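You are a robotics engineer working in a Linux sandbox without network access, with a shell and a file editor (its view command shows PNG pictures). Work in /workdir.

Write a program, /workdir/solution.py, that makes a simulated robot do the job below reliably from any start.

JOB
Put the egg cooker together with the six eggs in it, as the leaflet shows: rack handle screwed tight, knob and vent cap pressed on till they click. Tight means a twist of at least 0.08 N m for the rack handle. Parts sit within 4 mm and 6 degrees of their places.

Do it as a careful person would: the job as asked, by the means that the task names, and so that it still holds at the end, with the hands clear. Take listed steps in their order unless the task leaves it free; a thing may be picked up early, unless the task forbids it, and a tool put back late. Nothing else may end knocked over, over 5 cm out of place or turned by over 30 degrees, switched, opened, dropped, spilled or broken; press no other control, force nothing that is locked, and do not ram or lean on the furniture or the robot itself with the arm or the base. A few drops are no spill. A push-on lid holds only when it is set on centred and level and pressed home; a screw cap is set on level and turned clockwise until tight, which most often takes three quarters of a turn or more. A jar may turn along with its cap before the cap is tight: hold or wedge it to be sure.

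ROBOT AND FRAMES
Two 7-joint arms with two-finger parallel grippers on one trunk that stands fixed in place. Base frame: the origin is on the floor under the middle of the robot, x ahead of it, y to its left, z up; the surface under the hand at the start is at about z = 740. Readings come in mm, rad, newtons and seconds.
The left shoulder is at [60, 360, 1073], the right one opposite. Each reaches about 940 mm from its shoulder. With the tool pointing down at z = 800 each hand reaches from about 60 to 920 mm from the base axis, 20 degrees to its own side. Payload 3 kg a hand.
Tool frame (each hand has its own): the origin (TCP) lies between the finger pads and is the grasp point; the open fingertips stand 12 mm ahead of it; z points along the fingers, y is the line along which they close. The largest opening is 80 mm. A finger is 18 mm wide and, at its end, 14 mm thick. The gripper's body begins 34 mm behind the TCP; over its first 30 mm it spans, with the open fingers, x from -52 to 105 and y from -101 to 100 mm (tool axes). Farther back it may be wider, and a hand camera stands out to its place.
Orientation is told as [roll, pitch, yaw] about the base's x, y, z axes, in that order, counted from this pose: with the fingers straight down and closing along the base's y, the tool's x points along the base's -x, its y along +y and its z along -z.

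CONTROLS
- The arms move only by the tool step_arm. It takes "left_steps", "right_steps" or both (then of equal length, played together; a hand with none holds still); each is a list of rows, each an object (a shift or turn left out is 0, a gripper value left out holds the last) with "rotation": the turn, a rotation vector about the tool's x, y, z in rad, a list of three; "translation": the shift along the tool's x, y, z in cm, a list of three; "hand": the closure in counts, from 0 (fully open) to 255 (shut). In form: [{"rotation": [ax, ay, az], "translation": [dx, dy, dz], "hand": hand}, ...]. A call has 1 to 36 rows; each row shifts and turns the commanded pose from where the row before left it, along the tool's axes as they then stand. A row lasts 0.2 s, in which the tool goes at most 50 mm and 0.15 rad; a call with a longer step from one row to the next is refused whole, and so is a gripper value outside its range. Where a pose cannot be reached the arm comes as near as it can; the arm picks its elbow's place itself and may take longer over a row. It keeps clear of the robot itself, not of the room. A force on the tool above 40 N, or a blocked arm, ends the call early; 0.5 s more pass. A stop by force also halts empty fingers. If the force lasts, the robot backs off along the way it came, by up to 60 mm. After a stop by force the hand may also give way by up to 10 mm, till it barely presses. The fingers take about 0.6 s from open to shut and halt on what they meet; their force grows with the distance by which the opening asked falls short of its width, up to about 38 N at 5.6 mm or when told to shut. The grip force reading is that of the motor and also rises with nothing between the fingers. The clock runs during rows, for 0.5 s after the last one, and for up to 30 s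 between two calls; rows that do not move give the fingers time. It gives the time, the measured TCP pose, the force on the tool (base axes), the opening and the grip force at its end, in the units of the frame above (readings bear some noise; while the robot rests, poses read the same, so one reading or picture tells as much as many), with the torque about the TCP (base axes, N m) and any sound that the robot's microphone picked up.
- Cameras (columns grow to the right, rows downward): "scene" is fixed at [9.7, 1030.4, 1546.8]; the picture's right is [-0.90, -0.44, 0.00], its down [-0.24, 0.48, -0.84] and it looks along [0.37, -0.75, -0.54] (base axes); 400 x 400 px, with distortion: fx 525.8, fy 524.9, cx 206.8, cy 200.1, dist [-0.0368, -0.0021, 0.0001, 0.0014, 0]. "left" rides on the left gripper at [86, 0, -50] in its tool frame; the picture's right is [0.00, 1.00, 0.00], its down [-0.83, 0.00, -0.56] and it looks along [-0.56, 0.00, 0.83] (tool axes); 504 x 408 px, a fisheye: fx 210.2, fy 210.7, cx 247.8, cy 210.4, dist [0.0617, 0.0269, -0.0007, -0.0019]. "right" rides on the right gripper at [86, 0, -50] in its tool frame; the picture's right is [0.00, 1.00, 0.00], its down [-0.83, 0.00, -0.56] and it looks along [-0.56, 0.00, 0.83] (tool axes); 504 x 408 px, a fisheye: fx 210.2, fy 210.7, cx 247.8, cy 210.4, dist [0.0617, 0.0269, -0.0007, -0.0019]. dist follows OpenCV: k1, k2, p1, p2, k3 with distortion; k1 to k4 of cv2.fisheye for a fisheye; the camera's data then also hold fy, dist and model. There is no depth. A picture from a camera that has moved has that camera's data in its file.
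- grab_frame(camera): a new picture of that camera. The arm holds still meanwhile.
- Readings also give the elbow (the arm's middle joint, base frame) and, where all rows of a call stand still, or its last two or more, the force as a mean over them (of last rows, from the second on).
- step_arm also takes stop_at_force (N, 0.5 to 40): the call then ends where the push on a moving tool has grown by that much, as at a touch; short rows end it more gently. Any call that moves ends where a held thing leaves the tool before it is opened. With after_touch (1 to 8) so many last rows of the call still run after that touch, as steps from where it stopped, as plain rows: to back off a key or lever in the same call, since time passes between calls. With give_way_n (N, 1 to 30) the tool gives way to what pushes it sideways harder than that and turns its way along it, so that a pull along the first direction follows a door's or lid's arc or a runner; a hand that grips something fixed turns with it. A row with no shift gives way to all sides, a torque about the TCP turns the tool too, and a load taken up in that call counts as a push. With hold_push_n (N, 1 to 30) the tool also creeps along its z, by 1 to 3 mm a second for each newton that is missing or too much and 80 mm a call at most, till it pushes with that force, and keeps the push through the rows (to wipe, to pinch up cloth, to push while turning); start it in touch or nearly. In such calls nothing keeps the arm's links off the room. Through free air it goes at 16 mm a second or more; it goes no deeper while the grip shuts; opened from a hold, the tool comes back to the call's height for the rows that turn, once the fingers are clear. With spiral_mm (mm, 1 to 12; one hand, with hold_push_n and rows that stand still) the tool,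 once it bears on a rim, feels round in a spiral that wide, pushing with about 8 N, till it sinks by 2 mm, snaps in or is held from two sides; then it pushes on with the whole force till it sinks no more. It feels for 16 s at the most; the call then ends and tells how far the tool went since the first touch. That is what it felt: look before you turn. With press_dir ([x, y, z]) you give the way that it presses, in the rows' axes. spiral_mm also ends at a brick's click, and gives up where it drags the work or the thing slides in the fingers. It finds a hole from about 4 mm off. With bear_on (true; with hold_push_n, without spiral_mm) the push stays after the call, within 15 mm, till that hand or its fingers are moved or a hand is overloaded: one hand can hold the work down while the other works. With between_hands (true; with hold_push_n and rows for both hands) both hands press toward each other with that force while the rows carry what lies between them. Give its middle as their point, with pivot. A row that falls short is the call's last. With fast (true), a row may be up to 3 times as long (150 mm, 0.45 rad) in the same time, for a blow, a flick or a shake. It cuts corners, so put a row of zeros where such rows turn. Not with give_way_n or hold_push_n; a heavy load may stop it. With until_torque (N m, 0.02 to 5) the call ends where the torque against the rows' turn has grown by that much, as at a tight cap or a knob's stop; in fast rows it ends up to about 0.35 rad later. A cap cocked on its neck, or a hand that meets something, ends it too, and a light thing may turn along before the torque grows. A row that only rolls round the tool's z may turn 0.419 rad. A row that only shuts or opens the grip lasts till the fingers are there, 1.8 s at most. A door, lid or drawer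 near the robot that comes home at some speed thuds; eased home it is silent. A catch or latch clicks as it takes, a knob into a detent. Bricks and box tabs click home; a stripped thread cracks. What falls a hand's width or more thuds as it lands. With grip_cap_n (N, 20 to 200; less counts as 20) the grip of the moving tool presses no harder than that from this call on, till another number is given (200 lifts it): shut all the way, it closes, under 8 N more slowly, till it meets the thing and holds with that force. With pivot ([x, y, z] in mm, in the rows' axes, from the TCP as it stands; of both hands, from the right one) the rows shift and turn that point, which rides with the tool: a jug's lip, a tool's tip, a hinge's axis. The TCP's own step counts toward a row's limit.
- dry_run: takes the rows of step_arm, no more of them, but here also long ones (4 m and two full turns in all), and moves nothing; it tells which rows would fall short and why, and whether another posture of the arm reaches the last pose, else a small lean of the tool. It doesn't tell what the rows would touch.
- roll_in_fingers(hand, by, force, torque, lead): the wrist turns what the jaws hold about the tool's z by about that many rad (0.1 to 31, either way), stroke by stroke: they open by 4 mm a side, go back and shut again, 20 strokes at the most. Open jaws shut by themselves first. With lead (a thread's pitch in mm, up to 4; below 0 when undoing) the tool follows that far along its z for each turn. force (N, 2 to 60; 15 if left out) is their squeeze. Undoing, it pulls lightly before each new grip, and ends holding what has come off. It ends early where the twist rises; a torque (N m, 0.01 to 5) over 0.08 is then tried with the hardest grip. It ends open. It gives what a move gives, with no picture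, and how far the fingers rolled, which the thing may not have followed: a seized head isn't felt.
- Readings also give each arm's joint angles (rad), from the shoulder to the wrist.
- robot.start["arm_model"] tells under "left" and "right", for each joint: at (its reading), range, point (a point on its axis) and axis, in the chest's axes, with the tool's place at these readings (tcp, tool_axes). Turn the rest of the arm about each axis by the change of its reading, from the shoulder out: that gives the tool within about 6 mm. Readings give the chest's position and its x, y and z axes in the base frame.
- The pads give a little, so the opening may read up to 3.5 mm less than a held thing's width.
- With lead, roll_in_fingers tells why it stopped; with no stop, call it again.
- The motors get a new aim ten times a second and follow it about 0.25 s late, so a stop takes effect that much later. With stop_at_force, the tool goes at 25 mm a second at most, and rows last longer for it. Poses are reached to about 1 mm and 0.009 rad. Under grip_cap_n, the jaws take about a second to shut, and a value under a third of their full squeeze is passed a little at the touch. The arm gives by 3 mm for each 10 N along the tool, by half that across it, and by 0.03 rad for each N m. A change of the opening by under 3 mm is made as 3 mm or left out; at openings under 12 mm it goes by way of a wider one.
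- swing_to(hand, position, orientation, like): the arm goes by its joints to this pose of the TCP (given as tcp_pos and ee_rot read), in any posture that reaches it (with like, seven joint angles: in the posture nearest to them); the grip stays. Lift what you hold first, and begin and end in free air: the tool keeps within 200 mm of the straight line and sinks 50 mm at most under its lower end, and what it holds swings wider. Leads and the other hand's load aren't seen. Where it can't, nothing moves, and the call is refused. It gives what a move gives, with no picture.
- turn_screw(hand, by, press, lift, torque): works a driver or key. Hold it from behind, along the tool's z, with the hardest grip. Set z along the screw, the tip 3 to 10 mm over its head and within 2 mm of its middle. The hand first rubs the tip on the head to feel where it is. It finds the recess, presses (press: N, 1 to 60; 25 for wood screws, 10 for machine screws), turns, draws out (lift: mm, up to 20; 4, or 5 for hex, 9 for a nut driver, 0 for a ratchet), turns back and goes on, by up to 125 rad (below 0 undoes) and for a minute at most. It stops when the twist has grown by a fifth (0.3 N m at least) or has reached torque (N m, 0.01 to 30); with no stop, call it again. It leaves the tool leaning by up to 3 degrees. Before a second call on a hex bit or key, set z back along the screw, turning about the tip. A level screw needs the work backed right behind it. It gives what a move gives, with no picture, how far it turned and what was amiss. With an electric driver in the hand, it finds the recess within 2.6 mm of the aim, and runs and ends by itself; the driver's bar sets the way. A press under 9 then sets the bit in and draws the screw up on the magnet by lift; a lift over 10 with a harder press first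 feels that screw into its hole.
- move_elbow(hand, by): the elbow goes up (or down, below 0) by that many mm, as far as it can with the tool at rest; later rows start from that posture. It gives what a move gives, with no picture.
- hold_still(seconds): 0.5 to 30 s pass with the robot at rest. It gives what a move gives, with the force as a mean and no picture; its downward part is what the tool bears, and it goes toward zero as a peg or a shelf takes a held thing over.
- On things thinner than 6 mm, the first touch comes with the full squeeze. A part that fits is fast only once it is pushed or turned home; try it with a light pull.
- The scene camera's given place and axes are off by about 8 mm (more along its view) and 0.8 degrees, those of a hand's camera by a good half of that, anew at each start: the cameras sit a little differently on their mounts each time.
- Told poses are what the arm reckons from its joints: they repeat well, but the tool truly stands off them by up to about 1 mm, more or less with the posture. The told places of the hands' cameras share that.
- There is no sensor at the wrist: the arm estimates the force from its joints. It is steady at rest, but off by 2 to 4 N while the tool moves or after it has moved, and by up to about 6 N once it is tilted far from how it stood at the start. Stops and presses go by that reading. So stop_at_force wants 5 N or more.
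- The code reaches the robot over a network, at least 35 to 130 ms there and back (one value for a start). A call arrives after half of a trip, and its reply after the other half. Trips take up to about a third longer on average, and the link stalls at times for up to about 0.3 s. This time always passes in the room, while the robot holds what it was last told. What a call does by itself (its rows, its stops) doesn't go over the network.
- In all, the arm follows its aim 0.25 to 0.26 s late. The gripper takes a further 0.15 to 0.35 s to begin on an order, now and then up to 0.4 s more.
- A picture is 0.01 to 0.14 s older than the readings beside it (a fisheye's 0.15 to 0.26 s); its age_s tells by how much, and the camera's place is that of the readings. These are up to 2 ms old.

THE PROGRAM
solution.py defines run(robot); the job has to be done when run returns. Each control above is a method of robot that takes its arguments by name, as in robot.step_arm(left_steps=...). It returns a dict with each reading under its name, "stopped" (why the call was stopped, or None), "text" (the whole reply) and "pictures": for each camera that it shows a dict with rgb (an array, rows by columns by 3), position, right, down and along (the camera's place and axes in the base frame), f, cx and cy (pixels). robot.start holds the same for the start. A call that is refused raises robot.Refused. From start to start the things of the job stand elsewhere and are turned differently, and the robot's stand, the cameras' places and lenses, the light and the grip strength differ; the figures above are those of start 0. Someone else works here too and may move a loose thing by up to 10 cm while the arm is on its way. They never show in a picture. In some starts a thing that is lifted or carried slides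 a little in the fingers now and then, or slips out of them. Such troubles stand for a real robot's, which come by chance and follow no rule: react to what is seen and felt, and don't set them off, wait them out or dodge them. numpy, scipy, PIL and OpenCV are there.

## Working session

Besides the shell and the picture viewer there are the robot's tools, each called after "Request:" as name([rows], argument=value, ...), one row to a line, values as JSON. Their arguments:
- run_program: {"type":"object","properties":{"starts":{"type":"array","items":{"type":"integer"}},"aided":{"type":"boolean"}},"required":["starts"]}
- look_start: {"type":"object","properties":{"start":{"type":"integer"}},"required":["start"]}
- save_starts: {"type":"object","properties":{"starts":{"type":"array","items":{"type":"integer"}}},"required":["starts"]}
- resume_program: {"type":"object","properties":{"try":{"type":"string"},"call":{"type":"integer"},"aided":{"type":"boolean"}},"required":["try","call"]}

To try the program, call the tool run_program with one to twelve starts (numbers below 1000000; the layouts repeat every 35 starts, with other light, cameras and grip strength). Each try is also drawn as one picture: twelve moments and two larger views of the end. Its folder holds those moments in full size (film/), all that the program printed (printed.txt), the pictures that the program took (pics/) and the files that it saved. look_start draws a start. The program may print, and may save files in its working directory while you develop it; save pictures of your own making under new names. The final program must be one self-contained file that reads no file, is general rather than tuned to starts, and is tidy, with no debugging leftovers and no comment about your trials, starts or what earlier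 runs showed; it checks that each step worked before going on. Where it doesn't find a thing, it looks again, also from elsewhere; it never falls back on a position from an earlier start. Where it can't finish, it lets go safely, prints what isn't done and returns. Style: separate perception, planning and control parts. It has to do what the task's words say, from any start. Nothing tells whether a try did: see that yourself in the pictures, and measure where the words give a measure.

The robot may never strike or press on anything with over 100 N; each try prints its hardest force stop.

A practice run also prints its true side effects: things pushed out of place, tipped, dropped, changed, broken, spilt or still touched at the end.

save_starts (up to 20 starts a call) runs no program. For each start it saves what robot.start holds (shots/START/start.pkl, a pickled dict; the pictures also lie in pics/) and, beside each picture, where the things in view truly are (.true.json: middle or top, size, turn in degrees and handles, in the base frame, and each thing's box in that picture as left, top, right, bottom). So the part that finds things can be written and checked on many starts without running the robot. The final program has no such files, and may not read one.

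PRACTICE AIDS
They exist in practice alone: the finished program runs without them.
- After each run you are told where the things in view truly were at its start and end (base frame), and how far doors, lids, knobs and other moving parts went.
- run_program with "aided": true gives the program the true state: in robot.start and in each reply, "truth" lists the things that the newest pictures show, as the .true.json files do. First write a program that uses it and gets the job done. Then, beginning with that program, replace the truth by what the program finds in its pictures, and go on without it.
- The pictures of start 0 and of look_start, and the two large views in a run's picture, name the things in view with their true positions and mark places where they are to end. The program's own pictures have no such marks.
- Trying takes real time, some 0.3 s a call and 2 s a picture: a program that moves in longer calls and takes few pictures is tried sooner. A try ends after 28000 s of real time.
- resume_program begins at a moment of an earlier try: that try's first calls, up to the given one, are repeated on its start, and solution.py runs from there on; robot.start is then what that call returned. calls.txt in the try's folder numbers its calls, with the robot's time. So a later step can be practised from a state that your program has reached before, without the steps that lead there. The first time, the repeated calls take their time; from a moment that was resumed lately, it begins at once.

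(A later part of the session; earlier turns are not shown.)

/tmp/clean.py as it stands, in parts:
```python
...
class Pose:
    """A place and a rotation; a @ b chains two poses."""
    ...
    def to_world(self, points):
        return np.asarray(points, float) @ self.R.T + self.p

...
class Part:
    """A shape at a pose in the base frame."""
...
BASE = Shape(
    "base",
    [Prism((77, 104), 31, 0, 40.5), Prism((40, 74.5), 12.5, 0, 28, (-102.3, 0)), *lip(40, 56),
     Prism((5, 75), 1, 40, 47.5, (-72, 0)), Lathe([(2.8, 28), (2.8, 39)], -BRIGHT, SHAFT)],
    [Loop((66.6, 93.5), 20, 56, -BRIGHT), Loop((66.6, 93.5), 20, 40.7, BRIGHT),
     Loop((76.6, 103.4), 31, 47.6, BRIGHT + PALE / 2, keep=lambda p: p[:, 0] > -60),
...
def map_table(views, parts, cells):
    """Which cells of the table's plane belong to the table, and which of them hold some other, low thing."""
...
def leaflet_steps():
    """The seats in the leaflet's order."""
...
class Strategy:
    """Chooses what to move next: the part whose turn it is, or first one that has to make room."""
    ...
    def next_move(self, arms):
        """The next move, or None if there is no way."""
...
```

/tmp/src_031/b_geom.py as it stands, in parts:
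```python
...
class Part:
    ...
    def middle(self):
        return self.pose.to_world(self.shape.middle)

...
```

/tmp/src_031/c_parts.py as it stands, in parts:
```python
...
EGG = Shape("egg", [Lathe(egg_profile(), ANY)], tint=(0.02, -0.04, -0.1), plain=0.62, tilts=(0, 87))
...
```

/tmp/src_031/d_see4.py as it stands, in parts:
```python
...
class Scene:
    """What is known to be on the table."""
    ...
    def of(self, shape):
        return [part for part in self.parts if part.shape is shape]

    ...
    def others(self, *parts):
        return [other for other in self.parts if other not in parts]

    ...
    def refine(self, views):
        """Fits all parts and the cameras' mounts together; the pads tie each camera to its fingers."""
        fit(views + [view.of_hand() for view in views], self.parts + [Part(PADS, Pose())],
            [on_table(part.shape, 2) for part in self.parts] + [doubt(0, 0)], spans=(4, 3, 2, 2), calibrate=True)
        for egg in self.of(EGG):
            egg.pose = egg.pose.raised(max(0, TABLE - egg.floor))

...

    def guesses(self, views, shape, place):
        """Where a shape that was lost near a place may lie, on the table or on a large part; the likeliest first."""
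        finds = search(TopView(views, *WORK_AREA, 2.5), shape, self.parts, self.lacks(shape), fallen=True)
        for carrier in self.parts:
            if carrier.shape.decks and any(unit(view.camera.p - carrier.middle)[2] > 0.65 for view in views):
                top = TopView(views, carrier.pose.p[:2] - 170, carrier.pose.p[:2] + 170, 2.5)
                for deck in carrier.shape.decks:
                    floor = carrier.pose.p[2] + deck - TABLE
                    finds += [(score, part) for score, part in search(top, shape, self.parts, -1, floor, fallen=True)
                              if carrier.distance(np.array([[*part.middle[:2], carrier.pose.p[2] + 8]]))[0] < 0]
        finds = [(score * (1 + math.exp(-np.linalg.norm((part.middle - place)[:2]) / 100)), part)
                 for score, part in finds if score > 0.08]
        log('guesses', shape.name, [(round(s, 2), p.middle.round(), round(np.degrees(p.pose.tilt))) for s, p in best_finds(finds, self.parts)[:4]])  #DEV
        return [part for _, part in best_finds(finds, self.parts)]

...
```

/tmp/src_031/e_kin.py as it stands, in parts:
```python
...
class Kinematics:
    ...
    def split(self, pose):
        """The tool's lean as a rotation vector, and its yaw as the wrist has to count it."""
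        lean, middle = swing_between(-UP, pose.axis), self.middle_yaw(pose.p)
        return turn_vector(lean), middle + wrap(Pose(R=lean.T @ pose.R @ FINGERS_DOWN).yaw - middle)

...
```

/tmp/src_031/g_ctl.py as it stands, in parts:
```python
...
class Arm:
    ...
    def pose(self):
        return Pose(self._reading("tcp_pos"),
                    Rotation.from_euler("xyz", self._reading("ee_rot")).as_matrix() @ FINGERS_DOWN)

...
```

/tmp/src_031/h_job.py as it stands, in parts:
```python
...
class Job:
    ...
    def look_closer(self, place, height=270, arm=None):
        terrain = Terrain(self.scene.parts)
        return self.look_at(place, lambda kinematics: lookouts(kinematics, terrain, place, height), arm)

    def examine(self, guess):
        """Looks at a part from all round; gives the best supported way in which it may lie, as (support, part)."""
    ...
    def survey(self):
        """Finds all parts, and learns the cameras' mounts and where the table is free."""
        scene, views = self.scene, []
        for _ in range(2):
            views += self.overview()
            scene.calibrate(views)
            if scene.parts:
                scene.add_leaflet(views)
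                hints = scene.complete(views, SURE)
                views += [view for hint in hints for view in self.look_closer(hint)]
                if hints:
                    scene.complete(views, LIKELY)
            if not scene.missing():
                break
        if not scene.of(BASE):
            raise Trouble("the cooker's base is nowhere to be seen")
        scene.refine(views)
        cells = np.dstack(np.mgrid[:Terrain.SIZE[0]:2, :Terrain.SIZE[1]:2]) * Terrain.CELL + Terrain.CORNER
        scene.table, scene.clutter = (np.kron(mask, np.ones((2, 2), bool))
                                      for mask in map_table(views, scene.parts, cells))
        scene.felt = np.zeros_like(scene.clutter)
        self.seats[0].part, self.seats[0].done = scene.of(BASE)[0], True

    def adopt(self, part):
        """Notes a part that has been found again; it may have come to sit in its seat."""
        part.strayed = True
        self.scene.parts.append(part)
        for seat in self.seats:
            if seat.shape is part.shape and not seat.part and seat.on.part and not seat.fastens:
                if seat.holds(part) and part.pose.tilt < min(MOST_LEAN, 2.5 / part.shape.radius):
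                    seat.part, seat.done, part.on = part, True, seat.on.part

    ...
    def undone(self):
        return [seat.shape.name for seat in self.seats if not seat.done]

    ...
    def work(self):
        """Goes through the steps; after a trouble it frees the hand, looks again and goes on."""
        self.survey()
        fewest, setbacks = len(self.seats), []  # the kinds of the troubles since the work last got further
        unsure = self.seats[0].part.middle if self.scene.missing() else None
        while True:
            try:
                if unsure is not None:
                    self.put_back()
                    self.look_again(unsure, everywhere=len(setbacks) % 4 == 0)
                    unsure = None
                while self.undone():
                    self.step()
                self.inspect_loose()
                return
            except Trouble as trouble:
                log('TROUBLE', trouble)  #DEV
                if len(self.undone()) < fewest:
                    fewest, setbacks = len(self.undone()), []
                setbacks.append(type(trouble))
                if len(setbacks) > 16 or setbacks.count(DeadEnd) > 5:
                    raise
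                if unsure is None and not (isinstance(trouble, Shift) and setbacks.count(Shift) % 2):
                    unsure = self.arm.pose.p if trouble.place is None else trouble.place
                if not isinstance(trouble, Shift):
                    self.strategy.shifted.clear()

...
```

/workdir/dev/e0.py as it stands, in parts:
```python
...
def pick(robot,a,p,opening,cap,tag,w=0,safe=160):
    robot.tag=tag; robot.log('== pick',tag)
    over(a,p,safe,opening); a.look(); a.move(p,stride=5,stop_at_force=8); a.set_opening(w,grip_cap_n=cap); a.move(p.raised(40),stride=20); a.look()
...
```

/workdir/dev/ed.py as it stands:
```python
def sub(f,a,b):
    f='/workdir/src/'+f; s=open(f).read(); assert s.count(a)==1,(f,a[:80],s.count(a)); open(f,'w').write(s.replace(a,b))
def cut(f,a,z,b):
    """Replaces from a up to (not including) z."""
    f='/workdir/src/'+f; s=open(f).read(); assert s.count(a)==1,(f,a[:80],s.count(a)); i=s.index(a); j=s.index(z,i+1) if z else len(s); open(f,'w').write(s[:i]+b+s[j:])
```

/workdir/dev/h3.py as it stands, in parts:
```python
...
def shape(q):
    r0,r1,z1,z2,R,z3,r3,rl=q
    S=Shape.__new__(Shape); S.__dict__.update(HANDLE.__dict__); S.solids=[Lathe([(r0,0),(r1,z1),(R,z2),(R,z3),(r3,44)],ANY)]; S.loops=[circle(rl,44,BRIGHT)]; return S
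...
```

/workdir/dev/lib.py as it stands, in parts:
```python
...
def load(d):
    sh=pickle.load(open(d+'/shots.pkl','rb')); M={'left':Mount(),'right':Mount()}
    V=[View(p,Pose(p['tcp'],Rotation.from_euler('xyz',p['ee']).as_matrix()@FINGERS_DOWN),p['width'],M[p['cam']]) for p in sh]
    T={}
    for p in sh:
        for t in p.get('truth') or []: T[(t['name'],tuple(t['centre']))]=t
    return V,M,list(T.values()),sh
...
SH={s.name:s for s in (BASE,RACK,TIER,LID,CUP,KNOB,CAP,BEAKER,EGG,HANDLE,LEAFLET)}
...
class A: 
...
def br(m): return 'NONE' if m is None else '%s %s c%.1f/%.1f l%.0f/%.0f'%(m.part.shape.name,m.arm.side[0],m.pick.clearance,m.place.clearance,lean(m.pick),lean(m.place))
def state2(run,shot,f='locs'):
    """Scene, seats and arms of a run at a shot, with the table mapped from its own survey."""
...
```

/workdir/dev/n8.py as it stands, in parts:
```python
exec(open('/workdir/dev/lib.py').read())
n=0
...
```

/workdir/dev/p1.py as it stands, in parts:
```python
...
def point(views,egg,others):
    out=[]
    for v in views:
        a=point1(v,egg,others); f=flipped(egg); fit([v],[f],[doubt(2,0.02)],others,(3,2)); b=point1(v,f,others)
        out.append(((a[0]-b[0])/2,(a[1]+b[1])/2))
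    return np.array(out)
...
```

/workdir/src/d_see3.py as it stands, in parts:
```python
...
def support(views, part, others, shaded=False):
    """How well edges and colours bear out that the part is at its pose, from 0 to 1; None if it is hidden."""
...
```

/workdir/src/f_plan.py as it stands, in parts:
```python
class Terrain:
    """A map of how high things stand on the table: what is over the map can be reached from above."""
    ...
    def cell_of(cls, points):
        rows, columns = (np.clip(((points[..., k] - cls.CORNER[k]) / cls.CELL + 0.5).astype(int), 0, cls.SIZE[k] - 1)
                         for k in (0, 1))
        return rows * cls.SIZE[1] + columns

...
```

```bash
cd /workdir && python3 - <<'E'
exec(open('/workdir/dev/ed.py').read())
sub('h_job.py',"""        scene.refine(views)
        cells =""","""        scene.refine(views)
        for egg in scene.doubtful_eggs(views):
            views += self.look_closer(egg.middle)
            score, found = self.examine(egg)
            if score > EGG.plain and max(egg.pose.tilt, found.pose.tilt) > 0.5:
                egg.pose = found.pose
        cells =""")
sub('d_see4.py',"""    def guesses(self,""",'''    def doubtful_eggs(self, views):
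        """The eggs of which pictures from afar can't tell whether they stand or lie, or which way they point."""
        return [egg for egg in self.of(EGG)
                if egg.pose.tilt > 0.5 or (support(views, egg, self.others(egg)) or 0) < 0.7]

    def guesses(self,''')
E
cat > dev/n9.py <<'E'
exec(open('/workdir/dev/lib.py').read())
for d in sys.argv[1:]:
    run=d.split('/')[-1].replace('start',''); sc,seats,arms=state2(run,10); sc.parts=sc.first
    print(run,[(round(float(support(sc.V,e,sc.others(e))),2),int(e.middle[2])) for e in sc.of(EGG)],flush=True)
E
(OMP_NUM_THREADS=1 python3 dev/n9.py runs/032_* runs/029_start14* > /tmp/a.txt &  OMP_NUM_THREADS=1 python3 dev/n9.py runs/030_start1[567]* > /tmp/b.txt; wait); cat /tmp/a.txt /tmp/b.txt
```

```text
032_26 [(0.77, 770), (0.78, 769), (0.72, 771), (0.66, 770), (0.72, 770), (0.57, 767)]
032_27 [(0.78, 770), (0.75, 771), (0.76, 771), (0.69, 770), (0.62, 767), (0.57, 766)]
029_145 [(0.68, 770), (0.55, 771), (0.63, 770), (0.64, 771), (0.59, 770), (0.54, 770)]
029_146 [(0.75, 772), (0.66, 771), (0.66, 771), (0.64, 772), (0.55, 767), (0.55, 767)]
029_147 [(0.77, 770), (0.78, 771), (0.72, 771), (0.75, 770), (0.73, 772), (0.69, 771)]
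029_148 [(0.65, 771), (0.64, 772), (0.68, 771), (0.64, 771), (0.59, 771), (0.61, 768)]
029_149 [(0.76, 771), (0.76, 771), (0.75, 771), (0.7, 770), (0.68, 771), (0.66, 771)]
030_154 [(0.63, 771), (0.7, 771), (0.55, 770), (0.52, 768), (0.45, 767), (0.44, 773)]
030_155 [(0.69, 770), (0.59, 771), (0.6, 770), (0.58, 771), (0.6, 771), (0.44, 768)]
030_156 [(0.73, 770), (0.74, 770), (0.71, 769), (0.73, 768), (0.7, 770), (0.7, 771)]
030_157 [(0.76, 770), (0.72, 770), (0.7, 770), (0.7, 770), (0.62, 768), (0.6, 767)]
030_158 [(0.7, 770), (0.68, 770), (0.72, 771), (0.68, 770), (0.72, 771), (0.6, 767)]
030_159 [(0.67, 769), (0.67, 769), (0.58, 770), (0.6, 770), (0.62, 769), (0.46, 767)]
030_160 [(0.74, 771), (0.7, 770), (0.72, 770), (0.67, 771), (0.71, 771), (0.68, 770)]
030_161 [(0.69, 770), (0.71, 770), (0.67, 769), (0.58, 768), (0.6, 771), (0.63, 767)]
030_163 [(0.63, 770), (0.7, 770), (0.65, 770), (0.65, 770), (0.53, 769), (0.55, 767)]
030_175 [(0.58, 770), (0.63, 770), (0.56, 771), (0.56, 767), (0.59, 767), (0.56, 767)]
```

```bash
cd /workdir && cat > dev/n9.py <<'E'
exec(open('/workdir/dev/lib.py').read())
for d in sys.argv[1:]:
    run=d.split('/')[-1].replace('start',''); sc,seats,arms=state2(run,10); sc.parts=sc.first
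    pickle.dump((sc.table,sc.clutter,[(p.shape.name,p.pose.p,p.pose.R) for p in sc.first]),open('/tmp/map_%s.pkl'%run,'wb'))
    c=sc.clutter.ravel()
    print(run,['%.2f/%.2f %d'%(c[Terrain.cell_of(e.skin)].mean(),c[Terrain.cell_of(e.middle+1.25*(e.skin-e.middle))].mean(),e.middle[2]) for e in sc.of(EGG)],flush=True)
E
(OMP_NUM_THREADS=1 python3 dev/n9.py runs/032_* runs/029_* > /tmp/a.txt &  OMP_NUM_THREADS=1 python3 dev/n9.py runs/030_* > /tmp/b.txt; wait); cat /tmp/a.txt /tmp/b.txt | sed "s/'1.00\/1.00 7..',\? \?//g"
```

```text
032_26 ['0.00/0.05 767']
032_27 ['1.00/0.99 771', '0.00/0.00 767', '0.00/0.00 766']
029_111 ['0.00/0.00 767', '0.00/0.00 767']
029_127 []
029_145 []
029_146 ['0.00/0.00 767', '0.00/0.00 767']
029_147 []
029_148 ['0.00/0.00 768']
029_149 []
029_150 ['0.00/0.00 767', '0.00/0.00 767']
029_151 ['0.00/0.00 767', '0.00/0.00 767']
029_152 ['0.00/0.00 767']
029_153 []
029_162 []
030_154 ['0.00/0.10 768', '0.00/0.00 767', '0.00/0.00 773']
030_155 ['0.00/0.00 768']
030_156 []
030_157 ['0.00/0.00 768', '0.00/0.00 767']
030_158 ['0.00/0.00 767']
030_159 ['0.28/0.26 767']
030_160 []
030_161 ['0.00/0.00 768', '0.00/0.00 767']
030_163 ['0.00/0.00 769', '0.00/0.00 767']
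030_175 ['0.00/0.00 767', '0.04/0.11 767', '0.00/0.00 767']
030_181 ['0.00/0.00 767', '0.00/0.00 767']
030_184 []
```

```bash
cd /workdir && python3 - <<'E'
exec(open('/workdir/dev/ed.py').read())
cut('d_see4.py',"    def doubtful_eggs(","    def guesses(","")
cut('h_job.py',"        for egg in scene.doubtful_eggs(views):","    def adopt(",'''        self.chart(views)
        # An egg that isn't in the tray may lie on its side, which hardly shows from afar.
        for egg in scene.of(EGG):
            if scene.clutter.ravel()[Terrain.cell_of(egg.skin)].mean() < 0.8:
                views += self.look_closer(egg.middle)
                score, found = self.examine(egg)
                if score > EGG.plain and max(egg.pose.tilt, found.pose.tilt) > 0.5:
                    egg.pose = found.pose
                    self.chart(views)
        self.seats[0].part, self.seats[0].done = scene.of(BASE)[0], True

    def chart(self, views):
        """Maps the table top and the low things on it."""
        scene = self.scene
        cells = np.dstack(np.mgrid[:Terrain.SIZE[0]:2, :Terrain.SIZE[1]:2]) * Terrain.CELL + Terrain.CORNER
        scene.table, scene.clutter = (np.kron(mask, np.ones((2, 2), bool))
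                                      for mask in map_table(views, scene.parts, cells))
        scene.felt = np.zeros_like(scene.clutter)

''')
E
diff /tmp/src_031/h_job.py src/h_job.py; diff /tmp/src_031/d_see4.py src/d_see4.py; python3 dev/final.py /tmp/clean.py
cat > dev/n10.py <<'E'
exec(open('/workdir/dev/lib.py').read())
def play(sc,arms):
    seats=leaflet_steps(); seats[0].part=sc.of(BASE)[0]; st=Strategy(sc,seats); last=None; o=[]
    while not all(x.part for x in seats):
        m=st.next_move({a:1.0*(a is last) for a in arms})
        if m is None: o.append('STUCK at '+next(x for x in seats if not x.part).shape.name); break
        last=m.arm
        if m.seat:
            if m.clearance<3: o.append('['+br(m)+']')
            m.part.pose=m.seat.goal; m.seat.part=m.part; m.part.on=m.seat.on.part
        else:
            o.append('%s %s %s->%s;'%(br(m),m.pick.grip and m.pick.grip.slants[0],m.part.middle[:2].round(),m.place.part_pose.to_world(m.part.shape.middle).round())); m.part.pose=m.place.part_pose
    return ' '.join(o)
if __name__=='__main__':
  for run in sys.argv[1:]:
    sc=Scene(); sc.table,sc.clutter,P=pickle.load(open('/tmp/map_%s.pkl'%run,'rb')); sc.felt=np.zeros_like(sc.clutter); sc.parts=[Part(SH[n],Pose(p,R)) for n,p,R in P]
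    st=pickle.load(open('/workdir/shots/%d/start.pkl'%(int(run.split('_')[1])%35),'rb'))
    print(run,play(sc,{A('left',st):0,A('right',st):0}),flush=True)
E
OMP_NUM_THREADS=1 python3 dev/n10.py 032_27 030_159 030_154
```

```text
130a131,144
>         self.chart(views)
>         # An egg that isn't in the tray may lie on its side, which hardly shows from afar.
>         for egg in scene.of(EGG):
>             if scene.clutter.ravel()[Terrain.cell_of(egg.skin)].mean() < 0.8:
>                 views += self.look_closer(egg.middle)
>                 score, found = self.examine(egg)
>                 if score > EGG.plain and max(egg.pose.tilt, found.pose.tilt) > 0.5:
>                     egg.pose = found.pose
>                     self.chart(views)
>         self.seats[0].part, self.seats[0].done = scene.of(BASE)[0], True
> 
>     def chart(self, views):
>         """Maps the table top and the low things on it."""
>         scene = self.scene
135d148
<         self.seats[0].part, self.seats[0].done = scene.of(BASE)[0], True
unused shows_to 158 {'eye'}
once ['run']
never read set()
2568 lines 131440 bytes
032_27 rack handle r c9.0/12.0 l20/20 20 [411. -49.]->[430. 135. 752.];
030_159 
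030_154 poaching cup l c12.0/18.0 l10/10 0 [717.  70.]->[385. 195. 756.];
```

```bash
cd /workdir && python3 - <<'E'
exec(open('/workdir/dev/ed.py').read())
cut('h_job.py',"        # An egg that isn't in the tray may lie","    def chart(",'''        self.seats[0].part, self.seats[0].done = scene.of(BASE)[0], True
        return views

''')
sub('h_job.py','''learns the cameras' mounts and where the table is free."""''','''learns the cameras' mounts and where the table is free; gives the pictures."""''')
sub('h_job.py','''    def adopt(self, part):''','''    def eggs_out_of_tray(self):
        return [egg for egg in self.scene.of(EGG) if self.scene.clutter.ravel()[Terrain.cell_of(egg.skin)].mean() < 0.8]

    def check_egg(self, egg, survey):
        """Finds out whether an egg stands or lies, and which way; the survey's pictures hardly show that."""
        survey += self.look_closer(egg.middle)
        score, found = self.examine(egg)
        if score > EGG.plain and max(egg.pose.tilt, found.pose.tilt) > 0.5:
            egg.pose = found.pose
            self.chart(survey)

    def adopt(self, part):''')
sub('h_job.py','''        self.survey()
''','''        survey = self.survey()
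        unchecked = self.eggs_out_of_tray()
''')
sub('h_job.py','''                while self.undone():
''','''                while unchecked:
                    self.check_egg(unchecked.pop(), survey)
                while self.undone():
''')
E
python3 dev/final.py /tmp/clean.py; diff /tmp/solution_031.py /tmp/clean.py; dev/mk.sh dev/dbg.py
```

```text
unused shows_to 158 {'eye'}
once ['run']
never read set()
2575 lines 131689 bytes
968,969c968,970
<     largest = np.argwhere(labels == 1 + np.argmax(np.bincount(labels.ravel())[1:]))
<     table = cv2.fillConvexPoly(np.zeros(bare.shape, np.uint8), cv2.convexHull(largest[:, ::-1].astype(np.int32)), 1) > 0
---
>     bare = labels == 1 + np.argmax(np.bincount(labels.ravel())[1:])
>     outline = cv2.convexHull(np.argwhere(bare)[:, ::-1].astype(np.int32))
>     table = cv2.fillConvexPoly(np.zeros(bare.shape, np.uint8), outline, 1) > 0
971c972
<     return table, ndimage.binary_closing(cluttered, cv2.getStructuringElement(cv2.MORPH_ELLIPSE, (19, 19)))
---
>     return table, ndimage.binary_closing(cluttered, cv2.getStructuringElement(cv2.MORPH_ELLIPSE, (19, 19))) & ~bare
1358,1359c1359,1362
<     HANDLE: [Grip((22,), (3, 6), 44.5, slants=BY_ENDS), Grip((12,), (0, 4), 15)],
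<     EGG: [Grip((28,), (0, 4), 56, 20, BY_ENDS), Grip((28,), (3,), 53, 20, (60,)), Grip((28,), (3,), 46.5, 20, (30,))],
---
>     HANDLE: [Grip((22,), (3, 6), 44.5, slants=BY_ENDS), Grip((12,), (0, 4), 15),
>              Grip((37,), (3, 6, 8), 29, slants=(20, 40))],
>     EGG: [Grip((28,), (0, 4), 56, 20, BY_ENDS), Grip((28,), (3,), 54, 20, (60, 70)),
>           Grip((28,), (3,), 46.5, 20, (30,))],
2141c2144
<         """Finds all parts, and learns the cameras' mounts and where the table is free."""
---
>         """Finds all parts, and learns the cameras' mounts and where the table is free; gives the pictures."""
2156a2160,2166
>         self.chart(views)
>         self.seats[0].part, self.seats[0].done = scene.of(BASE)[0], True
>         return views
> 
>     def chart(self, views):
>         """Maps the table top and the low things on it."""
>         scene = self.scene
2161c2171,2181
<         self.seats[0].part, self.seats[0].done = scene.of(BASE)[0], True
---
> 
>     def eggs_out_of_tray(self):
>         return [egg for egg in self.scene.of(EGG) if self.scene.clutter.ravel()[Terrain.cell_of(egg.skin)].mean() < 0.8]
> 
>     def check_egg(self, egg, survey):
>         """Finds out whether an egg stands or lies, and which way; the survey's pictures hardly show that."""
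>         survey += self.look_closer(egg.middle)
>         score, found = self.examine(egg)
>         if score > EGG.plain and max(egg.pose.tilt, found.pose.tilt) > 0.5:
>             egg.pose = found.pose
>             self.chart(survey)
2511c2531,2532
<         self.survey()
---
>         survey = self.survey()
>         unchecked = self.eggs_out_of_tray()
2519a2541,2542
>                 while unchecked:
>                     self.check_egg(unchecked.pop(), survey)
```

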